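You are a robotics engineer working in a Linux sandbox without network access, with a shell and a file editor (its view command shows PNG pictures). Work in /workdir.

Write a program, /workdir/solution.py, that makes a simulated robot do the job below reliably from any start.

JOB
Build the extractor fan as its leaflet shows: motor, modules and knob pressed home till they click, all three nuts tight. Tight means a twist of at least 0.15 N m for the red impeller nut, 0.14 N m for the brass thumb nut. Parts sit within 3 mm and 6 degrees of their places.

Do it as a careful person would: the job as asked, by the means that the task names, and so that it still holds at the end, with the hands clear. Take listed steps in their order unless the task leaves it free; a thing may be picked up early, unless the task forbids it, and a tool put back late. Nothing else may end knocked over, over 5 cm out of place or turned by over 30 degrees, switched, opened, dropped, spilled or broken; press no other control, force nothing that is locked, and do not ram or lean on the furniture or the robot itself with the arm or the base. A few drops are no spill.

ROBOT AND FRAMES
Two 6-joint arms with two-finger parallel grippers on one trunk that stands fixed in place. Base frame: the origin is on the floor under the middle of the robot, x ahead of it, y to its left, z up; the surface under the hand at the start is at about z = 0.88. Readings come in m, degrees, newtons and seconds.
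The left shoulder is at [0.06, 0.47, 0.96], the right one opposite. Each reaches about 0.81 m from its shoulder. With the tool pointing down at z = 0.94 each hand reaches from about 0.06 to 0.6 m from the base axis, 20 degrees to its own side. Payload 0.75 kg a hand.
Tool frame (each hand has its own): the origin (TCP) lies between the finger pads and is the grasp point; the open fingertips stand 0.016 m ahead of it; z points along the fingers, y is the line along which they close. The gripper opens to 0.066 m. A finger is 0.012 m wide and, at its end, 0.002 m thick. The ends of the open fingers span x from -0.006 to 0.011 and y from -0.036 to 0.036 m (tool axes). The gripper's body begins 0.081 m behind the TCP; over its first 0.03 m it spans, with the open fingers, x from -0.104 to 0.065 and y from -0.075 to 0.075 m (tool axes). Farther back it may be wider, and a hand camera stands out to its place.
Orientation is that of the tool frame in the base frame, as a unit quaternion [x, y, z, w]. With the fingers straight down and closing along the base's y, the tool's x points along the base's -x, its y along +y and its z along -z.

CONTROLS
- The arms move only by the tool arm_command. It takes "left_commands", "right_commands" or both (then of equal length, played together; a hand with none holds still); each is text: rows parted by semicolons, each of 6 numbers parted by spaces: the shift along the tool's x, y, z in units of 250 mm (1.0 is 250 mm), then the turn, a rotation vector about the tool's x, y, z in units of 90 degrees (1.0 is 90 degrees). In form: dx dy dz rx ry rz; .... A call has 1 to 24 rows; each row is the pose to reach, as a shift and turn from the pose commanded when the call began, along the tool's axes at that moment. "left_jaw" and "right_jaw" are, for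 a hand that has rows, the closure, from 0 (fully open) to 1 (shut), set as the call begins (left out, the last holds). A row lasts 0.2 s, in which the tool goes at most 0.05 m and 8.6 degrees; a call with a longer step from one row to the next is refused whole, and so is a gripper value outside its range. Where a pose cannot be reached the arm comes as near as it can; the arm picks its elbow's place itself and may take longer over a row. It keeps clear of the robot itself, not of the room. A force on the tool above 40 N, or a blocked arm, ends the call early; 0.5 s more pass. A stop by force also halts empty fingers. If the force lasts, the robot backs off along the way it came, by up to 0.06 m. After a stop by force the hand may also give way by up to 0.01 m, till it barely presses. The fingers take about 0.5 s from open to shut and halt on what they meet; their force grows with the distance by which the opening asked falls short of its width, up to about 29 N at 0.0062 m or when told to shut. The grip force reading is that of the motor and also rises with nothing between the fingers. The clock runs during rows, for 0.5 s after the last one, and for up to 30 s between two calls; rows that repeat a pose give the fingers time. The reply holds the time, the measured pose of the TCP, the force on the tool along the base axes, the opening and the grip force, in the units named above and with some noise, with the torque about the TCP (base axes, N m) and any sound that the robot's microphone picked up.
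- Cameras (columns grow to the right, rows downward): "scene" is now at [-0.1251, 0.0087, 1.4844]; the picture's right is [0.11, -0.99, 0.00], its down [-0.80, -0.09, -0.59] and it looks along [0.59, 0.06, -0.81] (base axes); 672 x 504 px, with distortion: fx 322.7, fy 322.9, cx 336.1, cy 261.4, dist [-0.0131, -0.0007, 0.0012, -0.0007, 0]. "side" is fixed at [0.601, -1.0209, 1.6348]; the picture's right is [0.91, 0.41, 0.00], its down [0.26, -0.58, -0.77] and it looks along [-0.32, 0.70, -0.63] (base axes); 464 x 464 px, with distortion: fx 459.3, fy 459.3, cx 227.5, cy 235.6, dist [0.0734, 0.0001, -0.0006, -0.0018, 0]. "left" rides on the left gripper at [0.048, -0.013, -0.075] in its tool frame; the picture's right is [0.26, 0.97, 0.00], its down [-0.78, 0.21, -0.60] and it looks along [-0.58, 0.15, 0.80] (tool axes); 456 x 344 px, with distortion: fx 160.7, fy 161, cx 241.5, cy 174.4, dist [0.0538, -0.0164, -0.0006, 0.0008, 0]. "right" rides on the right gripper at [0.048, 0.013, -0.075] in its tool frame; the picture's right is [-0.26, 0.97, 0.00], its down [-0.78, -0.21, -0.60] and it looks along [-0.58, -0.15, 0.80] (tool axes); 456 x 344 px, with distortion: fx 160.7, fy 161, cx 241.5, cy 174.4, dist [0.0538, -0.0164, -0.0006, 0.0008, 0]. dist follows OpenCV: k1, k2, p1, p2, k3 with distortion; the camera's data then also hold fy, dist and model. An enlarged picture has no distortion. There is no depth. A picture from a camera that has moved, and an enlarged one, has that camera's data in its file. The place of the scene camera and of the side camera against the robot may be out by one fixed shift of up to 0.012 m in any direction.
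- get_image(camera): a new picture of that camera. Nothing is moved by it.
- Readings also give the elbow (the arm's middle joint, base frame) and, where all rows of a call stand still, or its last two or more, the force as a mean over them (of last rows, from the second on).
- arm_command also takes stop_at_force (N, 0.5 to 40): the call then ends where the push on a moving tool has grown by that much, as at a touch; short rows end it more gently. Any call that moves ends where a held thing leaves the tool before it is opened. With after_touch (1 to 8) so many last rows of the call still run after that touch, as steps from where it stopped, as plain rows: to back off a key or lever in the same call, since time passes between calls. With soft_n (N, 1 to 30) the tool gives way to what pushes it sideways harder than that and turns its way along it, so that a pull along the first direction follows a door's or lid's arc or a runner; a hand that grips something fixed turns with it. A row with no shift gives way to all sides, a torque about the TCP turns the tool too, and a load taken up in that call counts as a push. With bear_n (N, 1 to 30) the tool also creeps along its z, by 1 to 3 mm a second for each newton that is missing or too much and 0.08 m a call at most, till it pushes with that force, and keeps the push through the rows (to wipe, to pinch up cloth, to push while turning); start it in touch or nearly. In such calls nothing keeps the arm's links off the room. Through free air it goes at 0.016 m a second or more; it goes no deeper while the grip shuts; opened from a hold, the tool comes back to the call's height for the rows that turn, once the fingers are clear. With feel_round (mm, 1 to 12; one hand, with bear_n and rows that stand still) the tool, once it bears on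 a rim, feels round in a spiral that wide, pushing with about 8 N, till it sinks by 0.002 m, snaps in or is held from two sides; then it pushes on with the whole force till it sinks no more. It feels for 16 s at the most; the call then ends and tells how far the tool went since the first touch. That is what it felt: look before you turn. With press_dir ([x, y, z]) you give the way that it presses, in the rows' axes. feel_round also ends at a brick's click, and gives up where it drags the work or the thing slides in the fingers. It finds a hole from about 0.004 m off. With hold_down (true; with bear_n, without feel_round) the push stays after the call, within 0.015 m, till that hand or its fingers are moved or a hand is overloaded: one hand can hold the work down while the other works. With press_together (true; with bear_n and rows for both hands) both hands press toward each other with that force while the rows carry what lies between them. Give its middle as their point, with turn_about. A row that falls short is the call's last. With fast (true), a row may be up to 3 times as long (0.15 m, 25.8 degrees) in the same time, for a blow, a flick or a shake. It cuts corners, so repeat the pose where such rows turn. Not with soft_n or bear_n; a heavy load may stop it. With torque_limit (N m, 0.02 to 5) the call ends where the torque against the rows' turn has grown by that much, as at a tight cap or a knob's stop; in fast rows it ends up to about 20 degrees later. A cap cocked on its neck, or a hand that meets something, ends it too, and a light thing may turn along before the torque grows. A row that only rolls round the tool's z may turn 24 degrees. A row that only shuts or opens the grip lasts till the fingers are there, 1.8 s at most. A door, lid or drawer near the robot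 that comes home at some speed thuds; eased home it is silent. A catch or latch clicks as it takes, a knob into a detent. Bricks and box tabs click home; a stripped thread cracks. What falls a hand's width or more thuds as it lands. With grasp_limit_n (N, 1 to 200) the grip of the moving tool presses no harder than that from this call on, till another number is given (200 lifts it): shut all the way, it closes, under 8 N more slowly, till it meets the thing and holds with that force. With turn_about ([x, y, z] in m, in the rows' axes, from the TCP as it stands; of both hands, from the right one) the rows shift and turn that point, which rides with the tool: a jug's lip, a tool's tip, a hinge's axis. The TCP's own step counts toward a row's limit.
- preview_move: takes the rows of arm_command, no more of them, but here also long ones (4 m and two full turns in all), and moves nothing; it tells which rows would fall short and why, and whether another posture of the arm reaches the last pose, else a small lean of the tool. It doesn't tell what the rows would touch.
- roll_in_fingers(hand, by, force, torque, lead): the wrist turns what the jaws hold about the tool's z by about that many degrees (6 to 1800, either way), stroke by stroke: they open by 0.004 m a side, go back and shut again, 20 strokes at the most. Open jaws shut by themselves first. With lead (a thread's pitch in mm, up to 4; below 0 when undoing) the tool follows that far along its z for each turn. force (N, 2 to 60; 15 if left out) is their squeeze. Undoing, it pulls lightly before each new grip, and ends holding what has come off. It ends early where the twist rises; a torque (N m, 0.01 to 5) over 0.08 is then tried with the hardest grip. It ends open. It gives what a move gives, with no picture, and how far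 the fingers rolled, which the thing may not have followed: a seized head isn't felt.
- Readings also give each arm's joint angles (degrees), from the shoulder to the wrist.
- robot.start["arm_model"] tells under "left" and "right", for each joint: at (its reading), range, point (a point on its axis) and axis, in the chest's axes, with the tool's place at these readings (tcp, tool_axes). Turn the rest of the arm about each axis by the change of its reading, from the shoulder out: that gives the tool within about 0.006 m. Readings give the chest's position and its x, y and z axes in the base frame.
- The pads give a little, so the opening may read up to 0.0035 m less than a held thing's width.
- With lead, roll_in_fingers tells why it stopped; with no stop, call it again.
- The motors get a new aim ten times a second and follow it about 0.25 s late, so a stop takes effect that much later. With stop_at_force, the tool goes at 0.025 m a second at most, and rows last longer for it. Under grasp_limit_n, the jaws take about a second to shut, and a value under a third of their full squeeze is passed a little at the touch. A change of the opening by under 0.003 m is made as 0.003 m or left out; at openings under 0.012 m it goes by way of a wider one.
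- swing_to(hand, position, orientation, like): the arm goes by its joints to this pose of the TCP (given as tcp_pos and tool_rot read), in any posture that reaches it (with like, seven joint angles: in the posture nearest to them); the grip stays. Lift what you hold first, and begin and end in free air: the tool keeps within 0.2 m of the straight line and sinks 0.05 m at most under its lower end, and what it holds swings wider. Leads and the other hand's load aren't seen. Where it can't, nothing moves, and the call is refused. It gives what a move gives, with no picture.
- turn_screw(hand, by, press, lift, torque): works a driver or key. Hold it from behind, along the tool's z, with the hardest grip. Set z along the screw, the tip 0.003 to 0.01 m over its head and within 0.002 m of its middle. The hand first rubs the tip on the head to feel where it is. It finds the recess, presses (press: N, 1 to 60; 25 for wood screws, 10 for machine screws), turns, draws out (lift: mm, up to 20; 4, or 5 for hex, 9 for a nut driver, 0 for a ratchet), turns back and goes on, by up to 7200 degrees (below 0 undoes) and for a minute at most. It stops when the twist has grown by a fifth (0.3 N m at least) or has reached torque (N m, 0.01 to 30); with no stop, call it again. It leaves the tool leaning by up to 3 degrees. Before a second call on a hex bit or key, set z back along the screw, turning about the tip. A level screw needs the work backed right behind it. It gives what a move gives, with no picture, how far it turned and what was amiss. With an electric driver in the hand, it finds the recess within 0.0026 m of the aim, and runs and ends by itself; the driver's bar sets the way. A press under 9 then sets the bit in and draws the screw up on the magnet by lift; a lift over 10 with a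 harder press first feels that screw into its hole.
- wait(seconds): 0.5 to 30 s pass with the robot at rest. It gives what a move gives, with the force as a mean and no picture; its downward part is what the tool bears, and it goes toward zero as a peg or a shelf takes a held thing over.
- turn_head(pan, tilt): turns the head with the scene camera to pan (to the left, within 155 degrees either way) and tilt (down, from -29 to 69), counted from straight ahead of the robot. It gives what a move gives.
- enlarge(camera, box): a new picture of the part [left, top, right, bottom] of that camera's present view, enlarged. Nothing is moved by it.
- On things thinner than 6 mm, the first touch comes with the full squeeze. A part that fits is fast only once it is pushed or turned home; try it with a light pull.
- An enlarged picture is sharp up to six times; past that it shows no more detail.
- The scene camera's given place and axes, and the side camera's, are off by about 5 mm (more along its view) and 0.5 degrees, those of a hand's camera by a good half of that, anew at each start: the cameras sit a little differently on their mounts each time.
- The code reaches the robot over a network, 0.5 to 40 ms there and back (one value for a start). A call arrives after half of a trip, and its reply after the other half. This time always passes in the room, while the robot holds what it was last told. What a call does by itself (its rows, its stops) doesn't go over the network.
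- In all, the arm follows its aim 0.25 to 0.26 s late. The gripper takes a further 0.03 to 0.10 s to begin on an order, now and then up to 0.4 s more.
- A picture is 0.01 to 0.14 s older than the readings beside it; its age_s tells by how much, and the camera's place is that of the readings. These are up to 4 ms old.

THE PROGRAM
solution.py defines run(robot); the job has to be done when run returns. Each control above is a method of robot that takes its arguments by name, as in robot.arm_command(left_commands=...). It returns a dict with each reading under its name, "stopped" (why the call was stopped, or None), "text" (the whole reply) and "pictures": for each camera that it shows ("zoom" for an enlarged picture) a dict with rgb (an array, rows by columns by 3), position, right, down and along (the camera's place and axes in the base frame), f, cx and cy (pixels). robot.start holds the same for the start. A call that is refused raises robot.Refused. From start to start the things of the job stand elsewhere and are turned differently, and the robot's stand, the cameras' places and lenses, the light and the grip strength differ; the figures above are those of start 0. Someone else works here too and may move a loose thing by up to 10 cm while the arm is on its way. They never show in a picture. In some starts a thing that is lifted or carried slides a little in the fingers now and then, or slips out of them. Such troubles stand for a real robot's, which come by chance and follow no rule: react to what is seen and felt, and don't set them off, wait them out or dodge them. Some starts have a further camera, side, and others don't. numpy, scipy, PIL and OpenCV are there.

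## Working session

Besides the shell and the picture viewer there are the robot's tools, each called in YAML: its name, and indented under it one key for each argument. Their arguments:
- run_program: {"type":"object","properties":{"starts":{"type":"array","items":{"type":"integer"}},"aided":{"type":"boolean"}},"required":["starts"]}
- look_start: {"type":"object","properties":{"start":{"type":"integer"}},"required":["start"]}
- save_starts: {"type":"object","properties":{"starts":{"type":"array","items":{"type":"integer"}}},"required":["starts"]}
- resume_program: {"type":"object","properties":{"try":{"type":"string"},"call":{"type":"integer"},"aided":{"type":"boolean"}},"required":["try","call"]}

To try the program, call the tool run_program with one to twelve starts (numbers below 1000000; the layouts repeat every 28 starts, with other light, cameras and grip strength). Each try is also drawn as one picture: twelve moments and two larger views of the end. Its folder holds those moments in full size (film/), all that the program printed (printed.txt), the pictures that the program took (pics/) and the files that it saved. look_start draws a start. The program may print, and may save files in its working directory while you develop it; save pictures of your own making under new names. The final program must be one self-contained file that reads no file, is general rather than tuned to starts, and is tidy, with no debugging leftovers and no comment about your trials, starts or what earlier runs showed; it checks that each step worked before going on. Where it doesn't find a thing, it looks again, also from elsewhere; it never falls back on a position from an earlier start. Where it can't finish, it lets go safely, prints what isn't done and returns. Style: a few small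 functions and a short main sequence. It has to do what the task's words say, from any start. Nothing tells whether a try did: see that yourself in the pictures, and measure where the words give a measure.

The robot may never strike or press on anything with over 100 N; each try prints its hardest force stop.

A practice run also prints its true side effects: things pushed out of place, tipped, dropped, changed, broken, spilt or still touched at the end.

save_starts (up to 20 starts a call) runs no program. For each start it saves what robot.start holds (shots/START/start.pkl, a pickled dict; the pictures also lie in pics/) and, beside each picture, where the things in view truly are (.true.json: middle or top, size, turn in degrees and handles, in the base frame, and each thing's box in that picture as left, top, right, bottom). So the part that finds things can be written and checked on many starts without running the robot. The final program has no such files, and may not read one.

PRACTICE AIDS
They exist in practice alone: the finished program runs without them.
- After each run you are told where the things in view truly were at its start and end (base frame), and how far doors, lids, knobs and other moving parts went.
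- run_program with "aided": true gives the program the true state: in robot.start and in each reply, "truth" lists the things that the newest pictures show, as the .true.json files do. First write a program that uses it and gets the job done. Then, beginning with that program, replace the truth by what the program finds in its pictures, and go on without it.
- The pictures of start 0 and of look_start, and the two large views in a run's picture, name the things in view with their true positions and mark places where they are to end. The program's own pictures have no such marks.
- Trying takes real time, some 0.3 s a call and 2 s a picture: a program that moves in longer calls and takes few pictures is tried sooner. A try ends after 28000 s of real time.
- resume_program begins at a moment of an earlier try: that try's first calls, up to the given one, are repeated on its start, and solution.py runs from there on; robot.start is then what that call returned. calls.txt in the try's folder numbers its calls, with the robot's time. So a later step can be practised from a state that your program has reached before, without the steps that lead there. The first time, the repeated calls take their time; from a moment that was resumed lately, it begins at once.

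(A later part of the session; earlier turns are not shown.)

```bash
cd /workdir && cat src/a_geom.py src/b_shape.py src/c_parts.py
```

```text
from copy import copy
from functools import cache

import cv2
import numpy as np
from scipy import ndimage
from scipy.spatial.transform import Rotation

MM = 0.001
X, Y, Z = np.eye(3)
inv = np.linalg.inv
norm = np.linalg.norm


# ---------------------------------------------------------------- poses

def pose(turn=None, at=(0, 0, 0)):
    T = np.eye(4)
    T[:3, :3] = np.eye(3) if turn is None else turn
    T[:3, 3] = at
    return T


def shift(by):
    return pose(at=by)


def rot(vector):
    """Rotation matrix of a rotation vector in degrees."""
    return cv2.Rodrigues(np.radians(np.asarray(vector, float)))[0]


def rotvec(turn):
    return Rotation.from_matrix(turn[:3, :3]).as_rotvec(degrees=True)


def turn_about(point, vector):
    turn = rot(vector)
    return pose(turn, point - turn @ point)


def apply(T, points):
    return points @ T[:3, :3].T + T[:3, 3]


def unit(v):
    return v / (norm(v, axis=-1, keepdims=True) + 1e-12)


def heading(v):
    return np.degrees(np.arctan2(v[1], v[0]))


def toward(degrees):
    return np.array([np.cos(np.radians(degrees)), np.sin(np.radians(degrees)), 0.0])


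def wrap(degrees, period=360):
    return (degrees + period / 2) % period - period / 2


def angle(a, b):
    return np.degrees(np.arctan2(norm(np.cross(a, b)), a @ b))


def swing(a, b):
    """The smallest rotation vector that takes direction a to direction b."""
    return unit(np.cross(a, b)) * angle(a, b)


def between(A, B, share):
    turn = rot(rotvec(B[:3, :3] @ A[:3, :3].T) * share) @ A[:3, :3]
    return pose(turn, A[:3, 3] + (B[:3, 3] - A[:3, 3]) * share)


# ---------------------------------------------------------------- shapes

class Shape:
    """A part in its own frame: solid pieces, and points along the edges that show in pictures.

    It is described in millimetres and kept in metres."""

    FACES = ((0, 1, 2, 3), (4, 5, 6, 7), (0, 1, 5, 4), (1, 2, 6, 5), (2, 3, 7, 6), (3, 0, 4, 7))

    def __init__(self, spacing=2.0):
        self.spacing = spacing
        self.edges = np.zeros((0, 9))  # point, direction along the edge, direction away from the solid
        self.rods = []
        self.tubes = np.zeros((0, 6))
        self.blocks = np.zeros((0, 6, 4))
        self.corners = np.zeros((0, 3))
        self.hulls = []

    def _mark(self, points, along, away):
        rows = np.hstack(np.broadcast_arrays(points * MM, unit(along), unit(away)))
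        self.edges = np.vstack([self.edges, rows])

    def line(self, a, b, away):
        a, b = np.asarray(a, float), np.asarray(b, float)
        n = max(int(norm(b - a) / self.spacing), 1)
        self._mark(a + np.outer((np.arange(n) + 0.5) / n, b - a), b - a, np.asarray(away, float))
        return self

    def circle(self, r, z, at=(0, 0), side=1):
        turns = np.linspace(0, 360, max(int(6.3 * r / self.spacing), 16), endpoint=False)
        out = np.array([toward(a) for a in turns])
        self._mark(out * r + [*at, z], np.cross(Z, out), out * side)
        return self

    def rectangle(self, a, b, z, at=(0, 0), side=1):
        c = np.array([[a, b, 0], [-a, b, 0], [-a, -b, 0], [a, -b, 0]], float)
        for p, q in zip(c, np.roll(c, -1, 0)):
            self.line(p + [*at, z], q + [*at, z], (p + q) * side)
        return self

    def tube(self, r, z0, z1, at=(0, 0), hole=0, rims=(0, 1), sides=True):
        self.tubes = np.vstack([self.tubes, np.array([*at, z0, z1, r, hole]) * MM])
        ring = np.array([toward(a) for a in range(0, 360, 20)]) * r + [*at, 0]
        self.corners = np.vstack([self.corners, (ring + z0 * Z) * MM, (ring + z1 * Z) * MM])
        if sides:
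            self.rods.append(np.array([*at, z0, z1, r]) * MM)
        for z in np.array([z0, z1])[list(rims)]:
            self.circle(r, z, at)
            if hole:
                self.circle(hole, z, at, -1)
        return self

    def block(self, corners, edges=()):
        """A convex piece between two quadrangles; edges are pairs of its corners."""
        c = np.asarray(corners, float)
        planes = []
        for i, j, k, _ in self.FACES:
            n = unit(np.cross(c[j] - c[i], c[k] - c[i]))
            n = n if n @ (c[i] - c.mean(0)) > 0 else -n
            planes.append([*n, (c @ n).max() * MM])
        self.blocks = np.concatenate([self.blocks, [planes]])
        self.corners = np.vstack([self.corners, c * MM])
        self.hulls.append(c * MM)
        for i, j in edges:
            away, along = (c[i] + c[j]) / 2 - c.mean(0), unit(c[j] - c[i])
            self.line(c[i], c[j], away - along * (away @ along))
        return self

    def slab(self, a, b, z0, z1, at=(0, 0)):
        signs = ((1, 1), (-1, 1), (-1, -1), (1, -1))
        return self.block([[at[0] + i * a, at[1] + j * b, z] for z in (z0, z1) for i, j in signs])

    def box(self, a, b, z0, z1, at=(0, 0), wall=0, inner_foot=True):
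        if wall:
            for s in (-1, 1):
                self.slab(wall / 2, b, z0, z1, (at[0] + s * (a - wall / 2), at[1]))
                self.slab(a, wall / 2, z0, z1, (at[0], at[1] + s * (b - wall / 2)))
            for z in (z1, z0)[:1 + inner_foot]:
                self.rectangle(a - wall, b - wall, z, at, -1)
        else:
            self.slab(a, b, z0, z1, at)
        self.rectangle(a, b, z0, at).rectangle(a, b, z1, at)
        for i in (-1, 1):
            for j in (-1, 1):
                x, y = at[0] + i * a, at[1] + j * b
                self.line((x, y, z0), (x, y, z1), (i, j, 0))
        return self

    def bevelled(self, a, b, height, bevel):
        """A box that stands on the origin, with its edges bevelled."""
        for k, normal in enumerate((X, Y, Z)):
            half = np.array([a, b, height / 2]) - bevel * (1 - normal)
            self.slab(*half[:2], height / 2 - half[2], height / 2 + half[2])
            u, v = np.delete(np.diag(half), k, 0)
            for side in (normal, -normal):
                face = side * half + height / 2 * Z + [u + v, v - u, -u - v, u - v]
                for p, q in zip(face, np.roll(face, -1, 0)):
                    self.line(p, q, side + unit(p + q - 2 * face.mean(0)) / 2)
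        return self

    def skin(self, spacing):
        """Points all over the surface, that many millimetres apart."""
        def steps(length):
            return np.linspace(0, 1, int(length / MM / spacing) + 2)

        patches = []
        for a, b, c, d in (hull[list(face)] for hull in self.hulls for face in self.FACES):
            u, v = steps(max(norm(b - a), norm(c - d)))[:, None, None], steps(max(norm(d - a), norm(c - b)))[:, None]
            patches.append(((a + u * (b - a)) * (1 - v) + (d + u * (c - d)) * v).reshape(-1, 3))
        for x, y, z0, z1, r, hole in self.tubes:
            rings = [(r, z0 + (z1 - z0) * t) for t in steps(z1 - z0)]
            rings += [(hole + (r - hole) * t, z) for t in steps(r - hole) for z in (z0, z1)]
            for radius, z in rings:
                t = 2 * np.pi * steps(2 * np.pi * radius)
                patches.append(np.column_stack([x + radius * np.cos(t), y + radius * np.sin(t), z + 0 * t]))
        points = np.vstack(patches)
        return points[np.unique(np.round(points / (0.5 * spacing * MM)), axis=0, return_index=True)[1]]

    def edges_from(self, eye):
        """The fixed edges and the outlines of the round pieces, as seen from eye."""
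        rows = [self.edges]
        for x, y, z0, z1, r in self.rods:
            d = eye - [x, y, eye[2]]
            if norm(d) > 1.5 * r:
                n = max(int((z1 - z0) / MM / self.spacing), 2)
                heights = z0 + (np.arange(n) + 0.5) / n * (z1 - z0)
                for s in (-1, 1):
                    out = toward(heading(d) + s * np.degrees(np.arccos(r / norm(d))))
                    points = out * r + [x, y, 0] + np.outer(heights, Z)
                    rows.append(np.hstack(np.broadcast_arrays(points, Z, out)))
        return np.vstack(rows)

    def cuts(self, a, b, grow=-0.05 * MM):
        """Which of the segments from a to b pass through the shape, grown by that much."""
        d = b - a + 1e-9
        hit = np.zeros(len(d), bool)
        if len(self.blocks):
            normals, offsets = self.blocks[..., :3].reshape(-1, 3), self.blocks[..., 3].ravel()
            rate = (d @ normals.T).reshape(len(d), -1, 6)
            t = (offsets + grow - a @ normals.T).reshape(len(d), -1, 6) / rate
            enter = np.where(rate < 0, t, 0).max(2).clip(min=0)
            leave = np.where(rate > 0, t, 1).min(2).clip(max=1)
            hit |= (enter < leave).any(1)
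        if len(self.tubes):
            x, y, z0, z1, r, hole = self.tubes.T
            ta, tb = (z0 - grow - a[:, 2:]) / d[:, 2:], (z1 + grow - a[:, 2:]) / d[:, 2:]
            enter, leave = np.minimum(ta, tb).clip(min=0), np.maximum(ta, tb).clip(max=1)
            px, py, dx, dy = a[:, :1] - x, a[:, 1:2] - y, d[:, :1], d[:, 1:2]
            nearest = np.clip(-(px * dx + py * dy) / (dx * dx + dy * dy), enter, leave)
            near, first, last = (np.hypot(px + t * dx, py + t * dy) for t in (nearest, enter, leave))
            hit |= ((enter < leave) & (near < r + grow) & (np.maximum(first, last) > hole - grow)).any(1)
        return hit


# ---------------------------------------------------------------- the fan's parts and the gripper

SEAT, STUDS = (-27, 0), ((75, 50), (-75, -50))
GREEN_SOCKET, BLUE_SOCKET, ROUND_SOCKET = (47, 40), (60, -2), (58, -43)
FLOOR, WALL = 4, 26
WIDEST = 0.066
DOWN = np.diag([-1.0, 1, -1])
FINGERTIP, TIP_EDGES = 15.9, (-1.8, 8.55)
PAD_MIDDLE = 3.4


def housing_shape():
    s = Shape(2.5).slab(87, 62, 0, FLOOR).box(90, 65, 0, WALL, wall=3, inner_foot=False).rectangle(87, 62, FLOOR, side=-1)
    for at in (GREEN_SOCKET, BLUE_SOCKET):
        s.box(17.5, 12.5, FLOOR, 11, at, wall=3)
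    s.tube(26.5, FLOOR, 11, SEAT, hole=22.5).tube(13.2, FLOOR, 11, ROUND_SOCKET, hole=10.6)
    for at in STUDS:
        s.tube(5, FLOOR, 33, at).tube(2.8, 33, 91, at, rims=(1,))
    return s


def impeller_shape():
    s = Shape().tube(15.7, 0, 28, hole=4.2, rims=(1,))
    blade = np.array([[x, y, 8.3 + 0.4 * y] for x, y in ((13, -4.9), (41.2, -14.7), (41.2, 14.4), (13, 4.8))])
    for k in range(7):
        corners = blade @ rot(Z * k * 360 / 7).T
        s.block(np.vstack([corners - 1.2 * Z, corners]), [(4, 5), (5, 6), (6, 7)])
    return s


def motor_shape():
    s = Shape(1.5).tube(22, 0.4, 21.9).tube(21, 21.9, 23, rims=(1,), sides=False).tube(3.5, 23, 61.5)
    return s.circle(22.1, 7.8).circle(22.1, 16.7).circle(17.85, 23).circle(19.05, 23)


def cover_shape(s, z):
    """Adds the cover to a shape, with its rim at that height."""
    s.box(90, 65, z, z + 53).tube(19, z + 53, z + 67, SEAT, rims=(1,))
    for k, r in enumerate((44.4, 37.6, 34.2, 30.6, 26.8, 23.3)):
        s.circle(r, z + 53, SEAT, (-1) ** (k + 1))
    for at in STUDS:
        s.circle(3.5, z + 53, at, -1)
    return s.circle(4.1, z + 53, BLUE_SOCKET, -1)


def brass_nut_shape():
    return Shape(1).tube(11, 0.5, 12.2, hole=3.3, rims=(0,)).tube(10.3, 12.2, 13, hole=3.3, rims=(1,), sides=False)


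def cap_shape(r, height):
    return Shape(1).tube(r, 0, height - 1.5, rims=(0,)).tube(0.93 * r, height - 1.5, height, rims=(1,), sides=False)


def capacitor_shape():
    s = Shape(1.5).tube(8.9, 0, 1, rims=(0,), sides=False).tube(10, 1, 41)
    return s.tube(8.9, 41, 42, rims=(1,), sides=False).circle(7.1, 42.1)


def end_mark(z, inner, outer):
    """Points on a spot in the middle of an end face, points round that spot, and the way that they face."""
    ring = np.array([toward(a) for a in range(0, 360, 30)])
    return [((np.vstack([ring * inner, ring * inner / 2]) + z * Z) * MM, (ring * outer + z * Z) * MM, Z if z else -Z)]


def label_marks():
    band = np.array([[x, 0, z] for x in range(-10, 11) for z in (34, 35, 36, 37)]) * MM
    return [(band + 9 * MM * side, band + 9 * MM * (side - Z), side) for side in (Y, -Y)]


def finger_sections(gap, side):
    """The corners of a finger's cross-sections, from its tip to the gripper's body."""
    sections = ((FINGERTIP, *TIP_EDGES, 0, 0.62), (-34.6, -19.6, 18.9, 5, 22.2), (-50, -24, 30, 6, 29), (-81, -24, 31, 8, 30))
    return np.array([[[x, side * (gap / MM / 2 + u), z] for x, u in ((a, near), (b, near), (b, far), (a, far))]
                     for z, a, b, near, far in sections])


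def finger_shape(gap, pieces=(0, 1, 2)):
    s = Shape(1.5)
    for side in (-1, 1):
        sections = finger_sections(gap, side)
        for k in pieces:
            s.block(np.vstack(sections[k:k + 2]), [(0, 1), (0, 4), (2, 6)] if k == 0 else [])
    return s


@cache
def gripper_points(gap):
    """Points on the fingers' front halves, and on the rest of the hand with its cameras."""
    body = finger_shape(gap, (1,)).slab(33, 75, -112, -81).slab(38, 23, -130, -84, (-70, 0))
    body.slab(17, 28, -98, -73, (50, 0)).slab(36, 36, -235, -215)
    return finger_shape(gap, (0,)).skin(4), body.skin(9)


class Part:
    """A part of the fan: its shape, its place in the housing, how it is gripped, and where it is.

    It looks the same after each of so many folds of a turn. Its marks tell one end from the other.
    To press it home, the fingers straddle whatever stands out of its top."""

    def __init__(self, name, shape, grips, home=(0, 0, 0), depth=0, fixing=None, folds=24, top=0, straddle=0, marks=()):
        self.name, self.shape, self.grips, self.marks = name, shape, grips, marks
        self.home, self.depth = shift(np.array(home) * MM), depth * MM
        self.fixing, self.top, self.straddle = fixing, top * MM, straddle * MM
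        self.round, self.spins = folds > 2, np.array([pose(rot(Z * k * 360 / folds)) for k in range(folds)])
        self.skin, self.coarse = shape.skin(1.8), shape.skin(8)
        self.middle = (shape.corners.min(0) + shape.corners.max(0)) / 2
        self.radius = norm(shape.corners - self.middle, axis=1).max()
        self.flip = turn_about(self.middle, 180 * X)
        self.T, self.votes, self.mounted = None, 0, False

    @property
    def centre(self):
        return apply(self.T, self.middle)

    @property
    def corners(self):
        return apply(self.T, self.shape.corners)

    def resting(self, turn, point):
        """The pose in which the part, turned so, rests on the level of a point with its middle above it."""
        corners = (self.shape.corners - self.middle) @ turn.T
        return pose(turn, point - turn @ self.middle - Z * corners[:, 2].min())

    def unspun(self, T):
        """The same pose, with a round part turned about its axis so that its y is level."""
        up = T[2, :3]
        return T @ pose(rot(Z * heading(up))) if self.round and up[2] < 0.995 else T

    def aligned(self, T, like):
        """The same pose, with the part turned about its axis to be most like another pose."""
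        if self.round:
            return pose(rot(swing(like[:3, 2], T[:3, 2])) @ like[:3, :3], T[:3, 3])
        return max(T @ self.spins, key=lambda spun: spun[:3, 0] @ like[:3, 0])


class Grip:
    """A pose of the tool in a part's frame: the pads lie on a point, and the tool leans from the part's axis."""

    DEPTH = 11

    def __init__(self, point, direction, width, lean, pad=PAD_MIDDLE, roll=0):
        self.point, self.width, self.lean = np.array(point) * MM, width * MM, abs(roll) or lean
        self.opening, self.ajar = self.width + 16 * MM, self.width + 7 * MM
        turn = rot(Z * direction) @ rot(X * roll) @ rot(Y * lean) @ DOWN
        self.T = pose(turn, self.point - turn @ [pad, 0, self.DEPTH + 2 * bool(roll)] * MM)

    def at(self, T):
        """This grip as it really came out."""
        grip = copy(self)
        grip.T = T
        return grip


SLIGHT, STEEP, FROM_BEHIND = (0, 12, 24, 34), (40, 46, 54), (70, 90, 110, 128)


def leaning(point, direction, width, leans=SLIGHT):
    return [Grip(point, direction, width, lean) for lean in sorted({*leans, *(-lean for lean in leans)})]


def side_grips(widths, high, middle, low, length=None):
    """Grips for a part that may stand, lie or be upside down; widths go round it in quarter turns."""
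    grips, long = [], high - middle > 5
    for k, width in enumerate(widths):
        grips += leaning((0, 0, high), 90 * k, width, SLIGHT + STEEP)
        grips += leaning((0, 0, middle), 90 * k, width, (SLIGHT + STEEP) * long + FROM_BEHIND)
        grips += leaning((0, 0, low), 90 * k, width, (78, 90, 102) * long + (134, 146))
        grips += leaning((0, 0, high), 90 * k, width, (78, 90, 102) * long)
        if length:
            leans = (0, 12, -12, 25, -25, 40, -40) if len(widths) > 1 else (0,)
            grips += [Grip((0, 0, length / 2), 90 * k, length, lean, pad, roll)
                      for lean in leans for roll in (90, -90) for pad in ((-1, 8) if long else (PAD_MIDDLE,))]
    return grips


def nut_grips(width, height):
    """The first one has the nut on the tool's axis, for turning it."""
    others = [grip for grip in side_grips([width], 0.63 * height, 0.5 * height, 0.4 * height, height) if grip.lean]
    return [Grip((0, 0, 0.63 * height), 0, width, 0, pad=0), *others]


def hub_grips(z):
    return [grip for direction in range(0, 360, 20) for grip in leaning((*SEAT, z + 60), direction, 38)]


def open_housing():
    walls = [((x, y, 20), 0) for x in (-45, 0, 45) for y in (-63.5, 63.5)]
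    walls += [((x, y, 20), 90) for x in (-88.5, 88.5) for y in (-25, 0, 25)]
    grips = [grip for point, a in walls for flip in (0, 180) for grip in leaning(point, a + flip, 3)]
    return Part("housing", housing_shape(), grips, folds=1)


def closed_housing():
    return Part("housing", cover_shape(housing_shape(), WALL), hub_grips(WALL), folds=1)


def fan_parts():
    """The parts, in the order in which they go on."""
    ring = Shape(3).tube(52, 0, 47.6, hole=48.7)
    humidity = Shape(1.5).bevelled(14, 9, 43, 0.7)
    timer = Shape(1.5).bevelled(14, 9, 58.3, 0.7).tube(3, 58.3, 85)
    return [
        Part("duct ring", ring, leaning((0, 50.4, 37), 0, 3.3), (*SEAT, FLOOR), 13),
        Part("motor", motor_shape(), side_grips([44], 15, 12, 9), (*SEAT, FLOOR), 7, "click", top=23, straddle=22),
        Part("impeller", impeller_shape(), leaning((0, 0, 22), 0, 31.5), (*SEAT, 28), 38),
        Part("red nut", cap_shape(12.05, 14.8), nut_grips(24, 14.8), (*SEAT, 56), 9, "thread", marks=end_mark(0, 2.4, 8)),
        Part("humidity module", humidity, side_grips([18, 28], 33, 23, 10, 43), (*GREEN_SOCKET, FLOOR), 7, "click", 2, 43,
             marks=label_marks()),
        Part("capacitor", capacitor_shape(), side_grips([20], 33, 23, 10, 42), (*ROUND_SOCKET, FLOOR), 7, "click", top=42,
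             marks=end_mark(42, 5, 8)),
        Part("timer module", timer, side_grips([18, 28], 48, 34, 12), (*BLUE_SOCKET, FLOOR), 7, "click", 2, 58, 10),
        Part("cover", cover_shape(Shape(3), 0), hub_grips(0), (0, 0, WALL), 16, folds=1),
        *(Part("brass nut", brass_nut_shape(), nut_grips(22, 13), (*at, 79), 12, "thread") for at in STUDS),
        Part("knob", cap_shape(9.05, 14), side_grips([18], 8.8, 7, 5.5, 14), (*BLUE_SOCKET, 80), 9, "click", top=14,
             marks=end_mark(0, 2, 6))]
```

```bash
cd /workdir && cat src/d_view.py src/e_kin.py src/f_arm.py
```

```text
# ---------------------------------------------------------------- pictures and fitting

class View:
    """A picture, the pose of its camera, and the (shape, pose) pairs that may hide things in it."""

    def __init__(self, picture, camera=None, screens=()):
        axes = np.column_stack([picture["right"], picture["down"], picture["along"]])
        self.given = pose(Rotation.from_matrix(axes).as_matrix(), picture["position"])
        self.camera = self.given if camera is None else camera
        self.screens = list(screens)
        self.f = np.array([picture["f"], picture.get("fy", picture["f"])])
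        self.centre = np.array([picture["cx"], picture["cy"]]) - 0.25
        self.dist = np.asarray(picture.get("dist", np.zeros(5)), float)
        self.rgb = cv2.GaussianBlur(picture["rgb"].astype(np.float32), (0, 0), 0.7)
        self.size = np.array(self.rgb.shape[1::-1])
        self.dx = cv2.Scharr(self.rgb, -1, 1, 0) / 32
        self.dy = cv2.Scharr(self.rgb, -1, 0, 1) / 32
        self.grain = max(float(np.median(norm(self.dx, axis=2))), 0.5)
        self._fields = {}

    @property
    def eye(self):
        return self.camera[:3, 3]

    def project(self, points):
        q = (points - self.eye) @ self.camera[:3, :3]
        xy = q[..., :2] / np.maximum(q[..., 2:], 0.005)
        if self.dist.any():
            k1, k2, p1, p2, _ = self.dist
            x, y = xy[..., 0], xy[..., 1]
            r2 = np.minimum(x * x + y * y, 4.0)
            xy = xy * (1 + k1 * r2 + k2 * r2 * r2)[..., None] + np.stack(
                [2 * p1 * x * y + p2 * (r2 + 2 * x * x), p1 * (r2 + 2 * y * y) + 2 * p2 * x * y], -1)
        return xy * self.f + self.centre

    def rays(self, pixels):
        matrix = np.array([[self.f[0], 0, self.centre[0]], [0, self.f[1], self.centre[1]], [0, 0, 1]])
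        xy = cv2.undistortPoints(np.reshape(pixels, (-1, 1, 2)).astype(float), matrix, self.dist)[:, 0]
        return np.column_stack([xy, np.ones(len(xy))]) @ self.camera[:3, :3].T

    def ground(self, pixels, z):
        """Where the rays through these pixels meet the level plane at height z."""
        d = self.rays(pixels)
        return self.eye + d * (z - self.eye[2]) / np.minimum(d[:, 2:], -1e-3)

    def scale(self, point):
        """Pixels a metre at that point."""
        return self.f[0] / max((point - self.eye) @ self.camera[:3, 2], 0.02)

    def shows(self, points, others=(), margin=3):
        uv = self.project(points)
        seen = ((uv > margin) & (uv < self.size - 1 - margin)).all(1)
        seen &= (points - self.eye) @ self.camera[:3, 2] > 0.01
        for shape, T, grow in [(s, T, 1.5 * MM) for s, T in self.screens] + [(s, T, -0.05 * MM) for s, T in others]:
            if seen.any():
                back = inv(T)
                seen[seen] = ~shape.cuts(apply(back, points[seen]), apply(back, self.eye), grow)
        return seen

    def outline(self, shape, T, others=()):
        """The visible edge points of a shape and their directions, in the shape's frame."""
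        rows = shape.edges_from(apply(inv(T), self.eye))
        rows = rows[self.shows(apply(T, rows[:, :3] + 0.15 * MM * rows[:, 6:]), [(shape, T), *others])]
        return rows[:, :3], rows[:, 3:6]

    def trace(self, points, along, T):
        """Pixels and normals of edge points."""
        uv = self.project(apply(T, points))
        tangent = unit(self.project(apply(T, points + 0.1 * MM * along)) - uv)
        return uv, tangent[:, ::-1] * [-1, 1]

    def field(self, blur):
        """The direction of the edges at each pixel, as cosine and sine of the doubled angle."""
        if blur not in self._fields:
            xx, yy, xy = ((a * b).sum(2) for a, b in ((self.dx, self.dx), (self.dy, self.dy), (self.dx, self.dy)))
            power = xx + yy
            level = power + cv2.GaussianBlur(power, (0, 0), 2.0) + (2.5 * self.grain) ** 2
            field = 1.5 * np.dstack([xx - yy, 2 * xy]) / level[..., None]
            self._fields[blur] = cv2.GaussianBlur(field, (0, 0), blur) * np.sqrt(1 + blur * blur / 2)
        return self._fields[blur]

    def agreement(self, uv, normals, blur):
        """How well the picture's edges at these pixels run the way that the normals say."""
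        field = sample(self.field(blur), uv)
        nx, ny = normals[..., 0], normals[..., 1]
        return field[..., 0] * (nx * nx - ny * ny) + field[..., 1] * 2 * nx * ny

    def nearest_edges(self, uv, normals, reach):
        """For each edge point, the distance along its normal to an edge in the picture, and a weight."""
        steps = np.arange(-np.ceil(reach) - 1, np.ceil(reach) + 1.1, 0.5)
        line = uv[:, None] + steps[:, None] * normals[:, None]
        side = normals[:, None, ::-1] * [-1, 1]
        dx, dy = (sum(sample(g, line + k * side) for k in (-1.2, 0, 1.2)) / 3 for g in (self.dx, self.dy))
        nx, ny = normals[:, None, :1], normals[:, None, 1:]
        across, along = norm(dx * nx + dy * ny, axis=2), norm(dx * ny - dy * nx, axis=2)
        left, mid, right = across[:, :-2], across[:, 1:-1], across[:, 2:]
        strength = mid ** 2 / (mid ** 2 + (2.5 * self.grain) ** 2 + (0.3 * across.max(1, keepdims=True)) ** 2)
        strength *= (mid > left) & (mid >= right) & (along[:, 1:-1] < 0.6 * mid)
        best = (strength * np.exp(-(steps[1:-1] / reach) ** 2)).argmax(1)
        a, b, c, weight = (v[np.arange(len(uv)), best] for v in (left, mid, right, strength))
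        return steps[1:-1][best] + np.clip(0.25 * (a - c) / np.minimum(a - 2 * b + c, -1e-6), -0.5, 0.5), weight


def sample(image, uv):
    flat = uv.reshape(-1, 2).astype(np.float32)
    grid = np.resize(flat, (len(flat) // 512 + 1, 512, 2))
    values = cv2.remap(image, grid, None, cv2.INTER_LINEAR).reshape(len(grid) * 512, -1)
    return values[:len(flat)].reshape(*uv.shape[:-1], -1)


def leeway(turn, move, axes=None):
    """The spread of a pose: degrees about and millimetres along three axes."""
    axes = np.eye(3) if axes is None else axes[:3, :3]
    spread = np.zeros((6, 6))
    spread[:3, :3], spread[3:, 3:] = axes * turn, axes * move * MM
    return spread


def nudged(T, pivot, twist):
    return shift(twist[3:]) @ turn_about(pivot, twist[:3]) @ T


class Search:
    """Coarse matching: the outline moves over the picture as far as the spread of its pose allows."""

    def __init__(self, view, shape, T, spread, pivot, others=()):
        points, along = view.outline(shape, T, others)
        pick = np.linspace(0, len(points) - 1, min(len(points), 240)).astype(int)
        points, along = points[pick], along[pick]
        self.view = view
        self.uv, self.normals = view.trace(points, along, T)
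        _, sizes, self.basis = np.linalg.svd(spread / np.repeat([[1], [MM]], 3, 0), full_matrices=False)
        self.basis = self.basis[sizes > 1e-6]
        moved = [view.project(apply(nudged(T, pivot, 0.1 * spread @ z), points)) for z in self.basis]
        self.flow = ((np.array(moved) - self.uv) * 10).astype(np.float32)

    def scores(self, z, blur):
        uv = self.uv.astype(np.float32) + np.tensordot(z.astype(np.float32), self.flow, 1)
        return self.view.agreement(uv, self.normals, blur).mean(-1) - 0.004 * (z * z).sum(-1)

    def shifts(self, keep):
        """The best shifts of the whole outline, and the width of the grid that they lie on."""
        common = self.flow.mean(1)
        cover = common.T @ common + 0.25 * np.eye(2)
        step = max(round(np.sqrt(cover.diagonal().max()) / 5), 1)
        du, dv = (np.arange(-n, n + 1) * step for n in np.ceil(3 * np.sqrt(cover.diagonal()) / step))
        z = np.stack(np.meshgrid(du, dv), -1) @ inv(cover) @ common.T
        score = self.scores(z, 0.6 * step + 0.4)
        peaks = score == ndimage.maximum_filter(score, 3)
        return z[peaks][np.argsort(-score[peaks])[:keep]], step

    def candidates(self, keep):
        if len(self.uv) < 8:
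            return []
        z, step = self.shifts(8)
        across = (self.flow * self.normals).sum(2) / np.sqrt(len(self.uv))
        ways, sizes, _ = np.linalg.svd(across, full_matrices=False)
        random = np.random.default_rng(0)
        for jitter in np.geomspace(2 * step + 2, 1.0, 6):
            steps = random.normal(size=(900, len(sizes))) * np.minimum(jitter / 2 / (sizes + 1e-6), 0.8)
            z = np.vstack([z, z[np.arange(900) % len(z)] + steps * random.random((900, 1)) * 1.6 @ ways.T])
            z = z[np.argsort(-self.scores(z, round(0.3 * jitter + 0.6, 1)))[:150]]
            apart = norm((z[:, None] - z) @ ways * sizes, axis=2) > max(0.4 * jitter, 1.2)
            z = z[(apart | np.triu(np.ones_like(apart))).all(1)][:16]
        return z[:keep] @ self.basis


class Fit:
    """The pose near T at which a shape's edges match those of the views best."""

    def __init__(self, views, shape, T, spread, pivot=None, others=(), start=None, reach=3.0):
        pivot = apply(T, shape.corners.mean(0)) if pivot is None else pivot
        z = np.zeros(spread.shape[1]) if start is None else start.copy()
        self.score, self.count, self.information = 0.0, 0, np.eye(len(z))
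        finest = max(view.f[0] for view in views)
        for r in (reach, 0.7 * reach, 0.4 * reach + 1, 0.2 * reach + 1.4, 0.1 * reach + 1.2):
            self.T = nudged(T, pivot, spread @ z)
            terms = [self._terms(view, shape, spread, pivot + (spread @ z)[3:], others, max(r * view.f[0] / finest, 1.5))
                     for view in views]
            J, gap, weight = (np.concatenate(t) for t in zip(*terms))
            if len(gap) < 8:
                return
            step = np.zeros(len(z))
            for width in (r, r / 2, r / 3):
                w = weight / (1 + ((gap - J @ step) / width) ** 2) ** 2 / max(r / 2, 1) ** 2
                self.information = J.T @ (J * w[:, None]) + np.eye(len(z))
                step = np.linalg.solve(self.information, J.T @ (w * gap) - z)
            z += step
        self.T, self.z, self.count = nudged(T, pivot, spread @ z), z, len(gap)
        self.score = float((weight * np.exp(-((gap - J @ step) / 1.2) ** 2)).mean())

    def _terms(self, view, shape, spread, pivot, others, reach):
        points, along = view.outline(shape, self.T, others)
        if not len(points):
            return np.zeros((0, spread.shape[1])), np.zeros(0), np.zeros(0)
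        uv, normals = view.trace(points, along, self.T)
        world = apply(self.T, points)
        slope = np.stack([((view.project(world + 1e-5 * e) - uv) * normals).sum(1) * 1e5 for e in (X, Y, Z)], 1)
        J = np.hstack([np.radians(np.cross(world - pivot, slope)), slope]) @ spread
        return (J, *view.nearest_edges(uv, normals, reach))


def register(views, shape, T, spread, pivot=None, others=(), keep=2):
    """Like Fit, but from farther off. The first view is searched, and any closer ones refine what it gives."""
    pivot = apply(T, shape.corners.mean(0)) if pivot is None else pivot
    starts = [*Search(views[0], shape, T, spread, pivot, others).candidates(keep)] or [None]
    best = max((Fit(views[:1], shape, T, spread, pivot, others, z) for z in starts), key=lambda fit: fit.score)
    return Fit(views, shape, T, spread, pivot, others, best.z, 8) if views[1:] and best.count else best


# ---------------------------------------------------------------- arm kinematics

TOOL_AXES = np.array([[0.0, 0, 1], [0, 1, 0], [-1, 0, 0]])


class Chain:
    """The six joints of an arm: waist, shoulder, elbow, forearm roll, wrist pitch and wrist roll."""

    LOW = np.array([-170, -80, 32, -120, 14, -168])
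    HIGH = np.array([170, 62, 160, 120, 122, 168])

    def __init__(self, model, chest):
        points = np.array(model["point"]) + chest
        self.shoulder = points[1]
        self.upper = norm(points[3] - points[1])
        self.fore = norm(points[5] - points[3])
        self.hand = norm(np.array(model["tcp"]) + chest - points[5])
        self.crook = 90 - np.degrees(np.arcsin((points[3] - points[1])[2] / self.upper)) - model["at"][1]

    def frames(self, q):
        """A point on each joint's axis, the axes, and the pose of the tool."""
        links = (0 * X, self.upper * rot(self.crook * Y) @ Z, self.fore * X, 0 * X, self.hand * X, 0 * X)
        turn, at, points, axes = np.eye(3), self.shoulder, [], []
        for axis, value, link in zip((Z, Y, Y, X, Y, X), q - [0, 0, 90, 0, 0, 0], links):
            points.append(at)
            axes.append(turn @ axis)
            turn = turn @ rot(axis * value)
            at = at + turn @ link
        return np.array(points), np.array(axes), pose(turn @ TOOL_AXES, at)

    def tool(self, q):
        return self.frames(q)[2]

    def jacobian(self, q, point=None):
        """Degrees of turn and metres of travel at the point, for a degree of each joint."""
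        points, axes, T = self.frames(q)
        point = T[:3, 3] if point is None else point
        return np.hstack([axes, np.radians(np.cross(axes, point - points))]).T

    def joints(self, T):
        """The joint angles for one pose or a stack of poses; out of reach, the arm is stretched."""
        w = T[..., :3, 3] - self.hand * T[..., :3, 2] - self.shoulder
        waist, span = np.arctan2(w[..., 1], w[..., 0]), norm(w, axis=-1)
        rise = np.arcsin(w[..., 2] / span)
        a, b = self.upper, self.fore
        upper = rise + np.arccos(np.clip((a * a + span ** 2 - b * b) / (2 * a * span), -1, 1))
        fore = rise - np.arccos(np.clip((b * b + span ** 2 - a * a) / (2 * b * span), -1, 1))
        c, s, cf, sf = np.cos(waist), np.sin(waist), np.cos(fore), np.sin(fore)
        back = np.stack([c * cf, s * cf, sf, -s, c, 0 * c, -c * sf, -s * sf, cf], -1).reshape(*c.shape, 3, 3)
        m = back @ T[..., :3, :3] @ TOOL_AXES.T
        q = np.degrees(np.stack([
            waist, np.pi / 2 - upper, upper - fore, np.arctan2(m[..., 1, 0], -m[..., 2, 0]),
            np.arccos(m[..., 0, 0].clip(-1, 1)), np.arctan2(m[..., 0, 1], m[..., 0, 2])], -1))
        return q + np.array([0, -1, 1, 0, 0, 0]) * self.crook

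    def margin(self, T):
        """Degrees by which the joints stay inside their useful range."""
        q = self.joints(T)
        return np.minimum(q - self.LOW, self.HIGH - q).min(-1)

    def reaching(self, T):
        """The pose, leaned towards the shoulder as far as it takes to get there."""
        axis = toward(heading(T[:3, 3] - self.shoulder) - 90)
        poses = np.array([turn_about(T[:3, 3], axis * lean) @ T for lean in range(0, 50, 2)])
        q = self.joints(poses)
        return poses[np.argmax((q[:, 2] > self.LOW[2] - 4) & (q[:, 4] < self.HIGH[4]))]


# ---------------------------------------------------------------- the arms

class Arm:
    """One arm. Its poses are true ones: the motors' readings with the joints' offsets added."""

    SOFTNESS = np.array([0.28, 0.38, 0.25, 0.7, 0.65, 2.0])  # degrees for each N m

    def __init__(self, rig, side):
        self.rig, self.side = rig, side
        self.chain = Chain(rig.reply["arm_model"][side], np.array(rig.reply["chest position"]))
        self.given_mount = inv(self.read) @ View(rig.reply["pictures"][side]).given
        self.mount = self.given_mount
        self.offsets = np.zeros(6)
        self.trim = np.zeros(6)
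        self.aim, self.trust = self.read, 1
        self.held, self.grip = None, None

    def reading(self, name):
        return np.array(self.rig.reply[f"{self.side}_{name}"])

    @property
    def read(self):
        return pose(Rotation.from_quat(self.reading("tool_rot")).as_matrix(), self.reading("tcp_pos"))

    @property
    def q(self):
        return self.chain.joints(self.read) + self.offsets

    @property
    def T(self):
        return self.chain.tool(self.q)

    @property
    def load(self):
        """The pose of the held part in the tool's frame."""
        return inv(self.grip.T)

    @property
    def gap(self):
        return float(self.reading("finger_gap"))

    def track_aim(self, known):
        """The commanded pose is not reported, but shows in the motors' torque."""
        points, axes, _ = self.chain.frames(self.q)
        torque = np.r_[(axes[:3] * np.cross(points[4] - points[:3], self.reading("wrist_force"))).sum(1),
                       axes[3:] @ self.reading("moment")]
        self.trust = min(self.trust + 1, 8) if known else 1
        self.aim = between(self.aim, self.chain.tool(self.q - self.offsets - self.SOFTNESS * torque), 1 / self.trust)

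    def command(self, aims, gap=None, **options):
        """Sends one call whose rows are these commanded poses; tells whether it ran to its end."""
        steps = [inv(self.aim) @ T for T in aims]
        rows = [" ".join(f"{v:.5f}" for v in [*(D[:3, 3] / 0.25), *(rotvec(D) / 90)]) for D in steps]
        options[f"{self.side}_commands"] = ";".join(rows)
        if gap is not None:
            options[f"{self.side}_jaw"] = float(np.clip(1 - gap / WIDEST, 0, 1))
        reply = self.rig.call("arm_command", **options)
        ended = not reply["stopped"] and "out of reach" not in reply["text"]
        self.aim = aims[-1]
        self.track_aim(ended and not options.keys() & {"bear_n", "soft_n"})
        return ended

    def stay(self, rows, gap=None, **options):
        return self.command([self.aim] * rows, gap, **options)

    def slack(self):
        """Degrees by which the aim of a joint must lead it, either way, to overcome its friction."""
        load = norm(self.chain.frames(self.q)[0][4, :2] - self.chain.shoulder[:2])
        return np.array([[-0.07, -0.3 - 2.2 * load, -0.3, -0.06, -0.2, -0.05], [0.07, 0.35 + load, 0.25, 0.06, 0.2, 0.05]])

    def follow(self, path, pace=1.0, rest=1, learn=0.0, **options):
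        """Goes through a list of joint angles; with learn, that share of the error is made up for from then on."""
        if path[-1][4] < 6:
            raise Trouble(f"the {self.side} wrist can't bend that way")
        at, slack = self.q, self.slack()
        aims = [self.chain.joints(self.aim) + self.offsets]
        lead = np.clip(aims[0] - at - self.trim, *slack * 0.6)
        for q in path:
            moving = abs(q - at) > 0.08
            lead = np.where(moving, np.where(q > at, slack[1], slack[0]), lead)
            at = np.where(moving, q, at)
            aims.append(q + lead + self.trim)
        rows = [self.chain.tool(q - self.offsets) for q in self.paced(aims, pace)]
        rows += rows[-1:] * rest
        for chunk in np.array_split(rows, (len(rows) - 1) // 24 + 1):
            if not self.command(chunk, **options):
                return False
        self.trim = self.trim + learn * np.clip(path[-1] - self.q, -1, 1)
        return True

    def paced(self, aims, pace):
        """Evenly spaced rows along a path of joint aims."""
        fine = np.vstack([np.linspace(a, b, int(abs(b - a).max() / 2) + 2)[1:] for a, b in zip(aims, aims[1:])])
        fine = np.vstack([aims[0], fine])
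        poses = [self.chain.tool(q) for q in fine]
        steps = [max(norm(B[:3, 3] - A[:3, 3]) / 0.038, norm(rotvec(inv(A) @ B)) / 7.2) for A, B in zip(poses, poses[1:])]
        clock = np.r_[0, np.cumsum(steps)] / pace
        times = np.linspace(0, clock[-1], int(clock[-1]) + 2)[1:]
        return list(np.column_stack([np.interp(times, clock, column) for column in fine.T]))

    def straight(self, T):
        """Joint angles along the straight way to a pose."""
        start = self.T
        n = int(max(norm(T[:3, 3] - start[:3, 3]) / (6 * MM), norm(rotvec(inv(start) @ T)) / 4)) + 1
        return [self.chain.joints(between(start, T, (k + 1) / n)) for k in range(n)]

    def line(self, T, pace=0.35, **options):
        return self.follow(self.straight(T), pace, **options)

    def bear(self, force):
        """Leans straight down with about that force; the shoulder is left ready to follow what gives way."""
        points, axes, T = self.chain.frames(self.q)
        lead = self.SOFTNESS * (axes * np.cross(T[:3, 3] - points, -force * Z)).sum(1)
        lead[1] += self.slack()[1, 1]
        goal = self.chain.tool(self.q + lead - self.offsets)
        self.command([between(self.aim, goal, share) for share in (*np.linspace(0, 1, 3 + int(force / 8))[1:], 1)])

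    def glide(self, point, by):
        """Takes the load off and moves a point sideways, while friction holds the shoulder and so the height."""
        weights = np.array([0.1, 0.1, 1, 1 / MM, 1 / MM, 1 / MM])
        jacobian = self.chain.jacobian(self.q, point) * [1, 0, 1, 1, 1, 1] * weights[:, None]
        step = np.linalg.solve(jacobian.T @ jacobian + 0.05 * np.eye(6), jacobian.T @ (np.r_[0, 0, 0, by] * weights))
        step += self.slack()[1] * np.clip(step / 0.3, -1, 1)
        start = self.q - self.offsets + [0, 0.15, 0, 0, 0, 0]
        aims = [self.chain.tool(start + step * share) for share in (0, 0, 0.25, 0.5, 0.75, 1)]
        self.command([between(self.aim, aims[0], 0.5), *aims])

    def miss(self, T, point, height=0.5):
        """Millimetres by which a point of the tool's frame is off its place in a pose; the turn counts a little."""
        off = (apply(self.T, point) - apply(T, point)) / MM
        return norm([*off[:2], height * off[2], 0.5 * norm(rotvec(inv(self.T) @ T))])

    def settle(self, T, back, within, point=FINGERTIP * MM * Z, height=0.5, tries=4):
        """Comes to a pose, and anew from a step back, till it is met well enough."""
        for k in range(tries):
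            if k:
                self.line(shift(back) @ T, rest=0)
            self.line(T, 0.15, learn=0.5)
            if self.miss(T, point, height) < within:
                break

    def view(self, points=None):
        """A picture of the hand's camera; with points, an enlarged one that takes them in."""
        picture = self.rig.picture(self.side, self.blank(), points)
        view = View(picture, screens=[(finger_shape(self.gap), np.eye(4))])
        view.q = self.chain.joints(view.given @ inv(self.given_mount))
        return self.placed(view)

    def placed(self, view):
        view.tool = self.chain.tool(view.q + self.offsets)
        view.camera = view.tool @ self.mount
        view.screens = [(view.screens[0][0], view.tool)]
        return view

    def blank(self):
        """The camera where it is now, for telling where things would show."""
        view = self.rig.lenses[self.side]
        view.camera = self.T @ self.mount
        return view
```

```bash
cd /workdir && cat src/g_rig.py src/h_room.py
```

```text
# ---------------------------------------------------------------- the robot and what it knows of itself

class Trouble(Exception):
    """A step went wrong."""


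class Rig:
    """The robot, with one running estimate of its joints' offsets, its head's error and the housing's place."""

    def __init__(self, robot):
        self.robot, self.reply = robot, robot.start
        self.lenses = {name: View(picture) for name, picture in robot.start["pictures"].items()}
        self.arms = [Arm(self, "left"), Arm(self, "right")]
        self.housing, self.parts = open_housing(), fan_parts()
        self.board = None
        self.clicks = 0
        joints = [0.8, 1.0, 1.0, 1.8, 1.5, 2.0]
        self.doubt = np.diag([*joints, *joints, 0.5, 0.5, 0.5, 8 * MM, 8 * MM, 8 * MM, 0, 0, 0])

    def call(self, name, **options):
        try:
            self.reply = getattr(self.robot, name)(**options)
        except self.robot.Refused as refusal:
            raise Trouble(f"{name} was refused: {refusal}") from None
        sounds = " ".join(line for line in self.reply["text"].splitlines() if line.startswith("heard"))
        self.clicks += sounds.count("snap") - sounds.count("pop")
        return self.reply

    def picture(self, camera, lens, points=None):
        if points is None:
            return self.robot.get_image(camera=camera)["pictures"][camera]
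        uv = lens.project(points)
        half = lens.size / 2 * np.clip((np.ptp(uv, axis=0) / lens.size).max() * 1.1, 0.16, 0.99)
        middle = np.clip((uv.min(0) + uv.max(0)) / 2, half, lens.size - half)
        box = [int(v) for v in (*(middle - half), *(middle + half))]
        return self.robot.enlarge(camera=camera, box=box)["pictures"]["zoom"]

    def view(self, points=None):
        """A picture of the scene camera; with points, an enlarged one that takes them in."""
        lens = self.lenses["scene"]
        return View(self.picture("scene", lens, points), lens.camera)

    def others(self, *left_out):
        """The shapes and poses of the things that may hide another."""
        for arm in self.arms:
            if arm.held:
                arm.held.T = arm.T @ arm.load
        return [(p.shape, p.T) for p in (self.housing, *self.parts) if p.T is not None and p not in left_out]

    @property
    def mounted(self):
        return [part for part in self.parts if part.mounted]

    def move_housing(self, T):
        self.housing.T = T
        for part in self.mounted:
            part.T = T @ part.home

    def doubt_housing(self, turn, move):
        """The housing may have shifted by so many degrees and millimetres."""
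        spread = self.doubt @ self.doubt.T + np.diag(np.r_[np.zeros(18), turn, move * MM, move * MM] ** 2)
        self.doubt = np.linalg.cholesky(spread)

    def effects(self, eye, arm=None, q=None):
        """How each unknown shifts the housing as a camera at eye sees it."""
        effects = np.zeros((6, 21))
        if arm:
            first = 6 * self.arms.index(arm)
            effects[:, first:first + 6] = -arm.chain.jacobian(q, eye)
        else:
            effects[:, 12:18] = -np.eye(6)
        effects[:, 18] = [*Z, *np.radians(np.cross(Z, eye - self.housing.T[:3, 3]))]
        effects[3:5, 19:] = np.eye(2)
        return effects

    def sight_housing(self, views, arm=None, least=0.45):
        """Fits the housing in a camera's views and learns from it. Gives its pose as that camera sees it."""
        eye, before = views[0].eye.copy(), views[0].camera
        effects = self.effects(eye, arm, views[0].q + arm.offsets if arm else None)
        spread = np.hstack([effects @ self.doubt, leeway(0.15, 0.6) if arm else leeway(0.03, 1.0)])
        fit = register(views, self.housing.shape, self.housing.T, spread, eye, self.others(self.housing))
        if fit.score < least or fit.count < 60:
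            return None
        change = self.doubt @ fit.z[:21]
        self.doubt = self.doubt @ np.linalg.cholesky(inv(fit.information)[:21, :21])
        for each, offsets in zip(self.arms, change[:12].reshape(2, 6)):
            each.offsets = each.offsets + offsets
        head = self.lenses["scene"]
        head.camera = nudged(head.camera, head.eye, change[12:18])
        self.move_housing(nudged(self.housing.T, self.housing.T[:3, 3], np.r_[0, 0, change[18:], 0]))
        for view in views:
            view.camera = arm.placed(view).camera if arm else head.camera
        self.fit = fit
        return views[0].camera @ inv(before) @ fit.T


# ---------------------------------------------------------------- free space

COUNTER, BOARD = 0.880, 0.889
BOARD_SHAPE = Shape(6).box(110, 380, -9, 0)
# What stands round the board: x from, x to, y from, y to (from the board's middle) and height.
FLAT_CLUTTER = ((0.130, 0.182, -0.140, 0.060, 0.897), (0.130, 0.188, -0.234, -0.186, 0.892),
                (0.122, 0.175, -0.425, -0.286, 0.922))
TALL_CLUTTER = ((0.131, 0.193, 0.143, 0.167, 0.976), (0.139, 0.185, 0.132, 0.178, 0.976),
                (0.150, 0.174, 0.124, 0.186, 0.976), (0.197, 0.6, -0.19, 0.066, 0.95), (0.18, 0.6, -0.46, -0.255, 0.95),
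                (0.215, 0.6, -0.46, -0.255, 1.01), (0.235, 0.6, 0.13, 0.40, 1.11), (0.34, 0.6, -0.9, 0.9, 1.40),
                (-0.1, 0.2, -0.9, -0.405, 0.90), (-0.1, -0.05, -0.9, -0.405, 1.0), (-0.05, 0.06, -0.9, -0.405, 1.15),
                (0.06, 0.6, -0.9, -0.48, 1.15))
TIGHT, CLOSE, ROOMY, WIDE, HIGH = range(5)


class Terrain:
    """The height of everything on the counter but for some parts, with several margins."""

    CELL = 2 * MM
    CORNER, SIZE = np.array([-0.1, -0.9]), np.array([500, 900])
    MARGINS = ((-1, 0), (1, 1), (3, 2.5), (6, 10), (10, 22))  # cells sideways, millimetres upward

    def __init__(self, rig, *left_out):
        heights = self.with_boxes(np.full(self.SIZE, COUNTER, np.float32), rig, (-0.11, 0.11, -0.38, 0.38, BOARD), *TALL_CLUTTER)
        for part in (rig.housing, *rig.parts):
            if part.T is not None and part not in (*left_out, *(arm.held for arm in rig.arms)):
                points = apply(part.T, part.skin)
                np.maximum.at(heights, tuple(self.cells(points).T), points[:, 2].astype(np.float32))
        self.maps = [np.maximum(cv2.erode(heights, np.ones((3, 3))), heights - 6 * MM)]
        heights = self.with_boxes(heights, rig, *FLAT_CLUTTER)
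        for n, up in self.MARGINS[1:]:
            self.maps.append(cv2.dilate(heights, cv2.getStructuringElement(cv2.MORPH_ELLIPSE, (2 * n + 1,) * 2)) + up * MM)

    def with_boxes(self, heights, rig, *boxes):
        for x0, x1, y0, y1, top in boxes:
            outline = self.cells(apply(rig.board, np.array([[x0, y0, 0], [x1, y0, 0], [x1, y1, 0], [x0, y1, 0]])))
            heights = np.maximum(heights, cv2.fillConvexPoly(np.zeros_like(heights), outline[:, ::-1].copy(), top))
        return heights

    def cells(self, points):
        return np.clip(np.rint((points[..., :2] - self.CORNER) / self.CELL), 0, self.SIZE - 1).astype(np.int32)

    def lack(self, poses, points, margin):
        """For each pose, how much higher it would have to be to keep the points clear."""
        lacks = []
        for chunk in np.array_split(poses.astype(np.float32), len(poses) // 500 + 1):
            placed = points.astype(np.float32) @ chunk[:, :3, :3].transpose(0, 2, 1) + chunk[:, None, :3, 3]
            cells = self.cells(placed)
            lacks.append((self.maps[margin][cells[..., 0], cells[..., 1]] - placed[..., 2]).max(1, initial=-1))
        return np.concatenate(lacks)

    def admits(self, poses, gap, margin):
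        """Which poses of the tool are free; the hand's body gets a wider margin than the fingers."""
        tips, body = gripper_points(round(gap, 3))
        free = np.ones(len(poses), bool)
        wider = margin + (margin != TIGHT)
        for points, level in ((body[::23], wider), (tips[::11], margin), (body, wider), (tips, margin)):
            if free.any():
                free[free] = self.lack(poses[free], points, level) < 0
        return free


def travel(arm, goal, **options):
    """Goes to a pose, high enough to pass over what lies between."""
    chain, start, end = arm.chain, arm.q, arm.chain.joints(goal)
    poses = np.array([chain.tool(q) for q in np.linspace(start, end, int(abs(end - start).max() / 2.5) + 3)])
    poses[:, :3, 3] = np.linspace(poses[0, :3, 3], goal[:3, 3], len(poses))
    points = np.vstack(gripper_points(round(max(arm.gap, options.get("gap", 0)), 2)))
    if arm.held:
        points = np.vstack([points, apply(arm.load, arm.held.coarse)])
    lack = Terrain(arm.rig).lack(poses, points, HIGH)
    height = max((poses[:, 2, 3] + lack)[lack > 0], default=0)

    def raised(T, share=1.0):
        return chain.joints(chain.reaching(shift(Z * max(height - T[2, 3], 0) * share) @ T))

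    shares = np.linspace(0, 1, 5)
    path = [raised(poses[0], s) for s in shares] + [raised(T) for T in poses] + [raised(goal, s) for s in shares[::-1]]
    arm.trim = arm.trim / 2
    if not arm.follow(path, learn=0.3, **options):
        raise Trouble(f"the {arm.side} arm was stopped on its way")


def park(arm):
    """Folds the arm back, out of the other one's way and out of the head's view."""
    folded = np.array([-40 if arm.side == "left" else 40, -42, 103, 0, 112, 0])
    if abs(arm.q - folded).max() > 8:
        travel(arm, arm.chain.tool(folded))


def tool_turn(yaw, lean=0, towards=0):
    """The fingers point down, turned by yaw, and then lean out in the direction towards."""
    return rot(-lean * toward(towards + 90)) @ rot(Z * yaw) @ DOWN


def vantages(arm, target, distances):
    """Free poses from which the hand's camera sees a point, just ahead of the fingers."""
    out = heading(target - arm.chain.shoulder)
    turns = [tool_turn(out + yaw, lean, out + aside) for yaw in range(-150, 151, 30)
             for lean, aside in ((0, 0), (15, 0), (20, -60), (20, 60), (30, 0), (35, -30), (35, 30), (45, 0))]
    poses = np.array([pose(turn, target - turn[:, 2] * d) for turn in turns for d in distances])
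    poses = poses[arm.chain.margin(poses) > 4]
    return poses[Terrain(arm.rig).admits(poses, WIDEST, WIDE)]


def calibrate(arm):
    """Learns the camera's place from the fingers, and the joints' offsets from a few views of the housing."""
    rig = arm.rig
    poses = vantages(arm, apply(rig.housing.T, 0.02 * Z), (0.11, 0.15, 0.2))
    for k in range(4):
        joints = arm.chain.joints(poses)
        spreads = [rig.effects(T[:3, 3], arm, q) @ rig.doubt / np.repeat([[0.15], [0.6 * MM]], 3, 0) for T, q in zip(poses, joints)]
        worth = [np.linalg.slogdet(s @ s.T + np.eye(6))[1] for s in spreads] - abs(joints - arm.q).max(1) / 80
        travel(arm, poses[np.argmax(worth)], gap=WIDEST)
        if k == 0:
            find_mount(arm)
        rig.sight_housing([arm.view(apply(rig.housing.T, rig.housing.shape.corners))], arm)


def find_mount(arm):
    fingers = finger_shape(arm.gap)
    view = arm.view(apply(arm.T, fingers.edges[fingers.edges[:, 2] > -0.025, :3]))
    view.screens = []
    fit = register([view], fingers, view.tool, leeway(0.3, 2.5), view.eye, keep=5)
    if fit.score < 0.35:
        raise Trouble(f"the {arm.side} camera does not show the fingers")
    arm.mount = inv(fit.T) @ view.camera
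    arm.fit = fit
```

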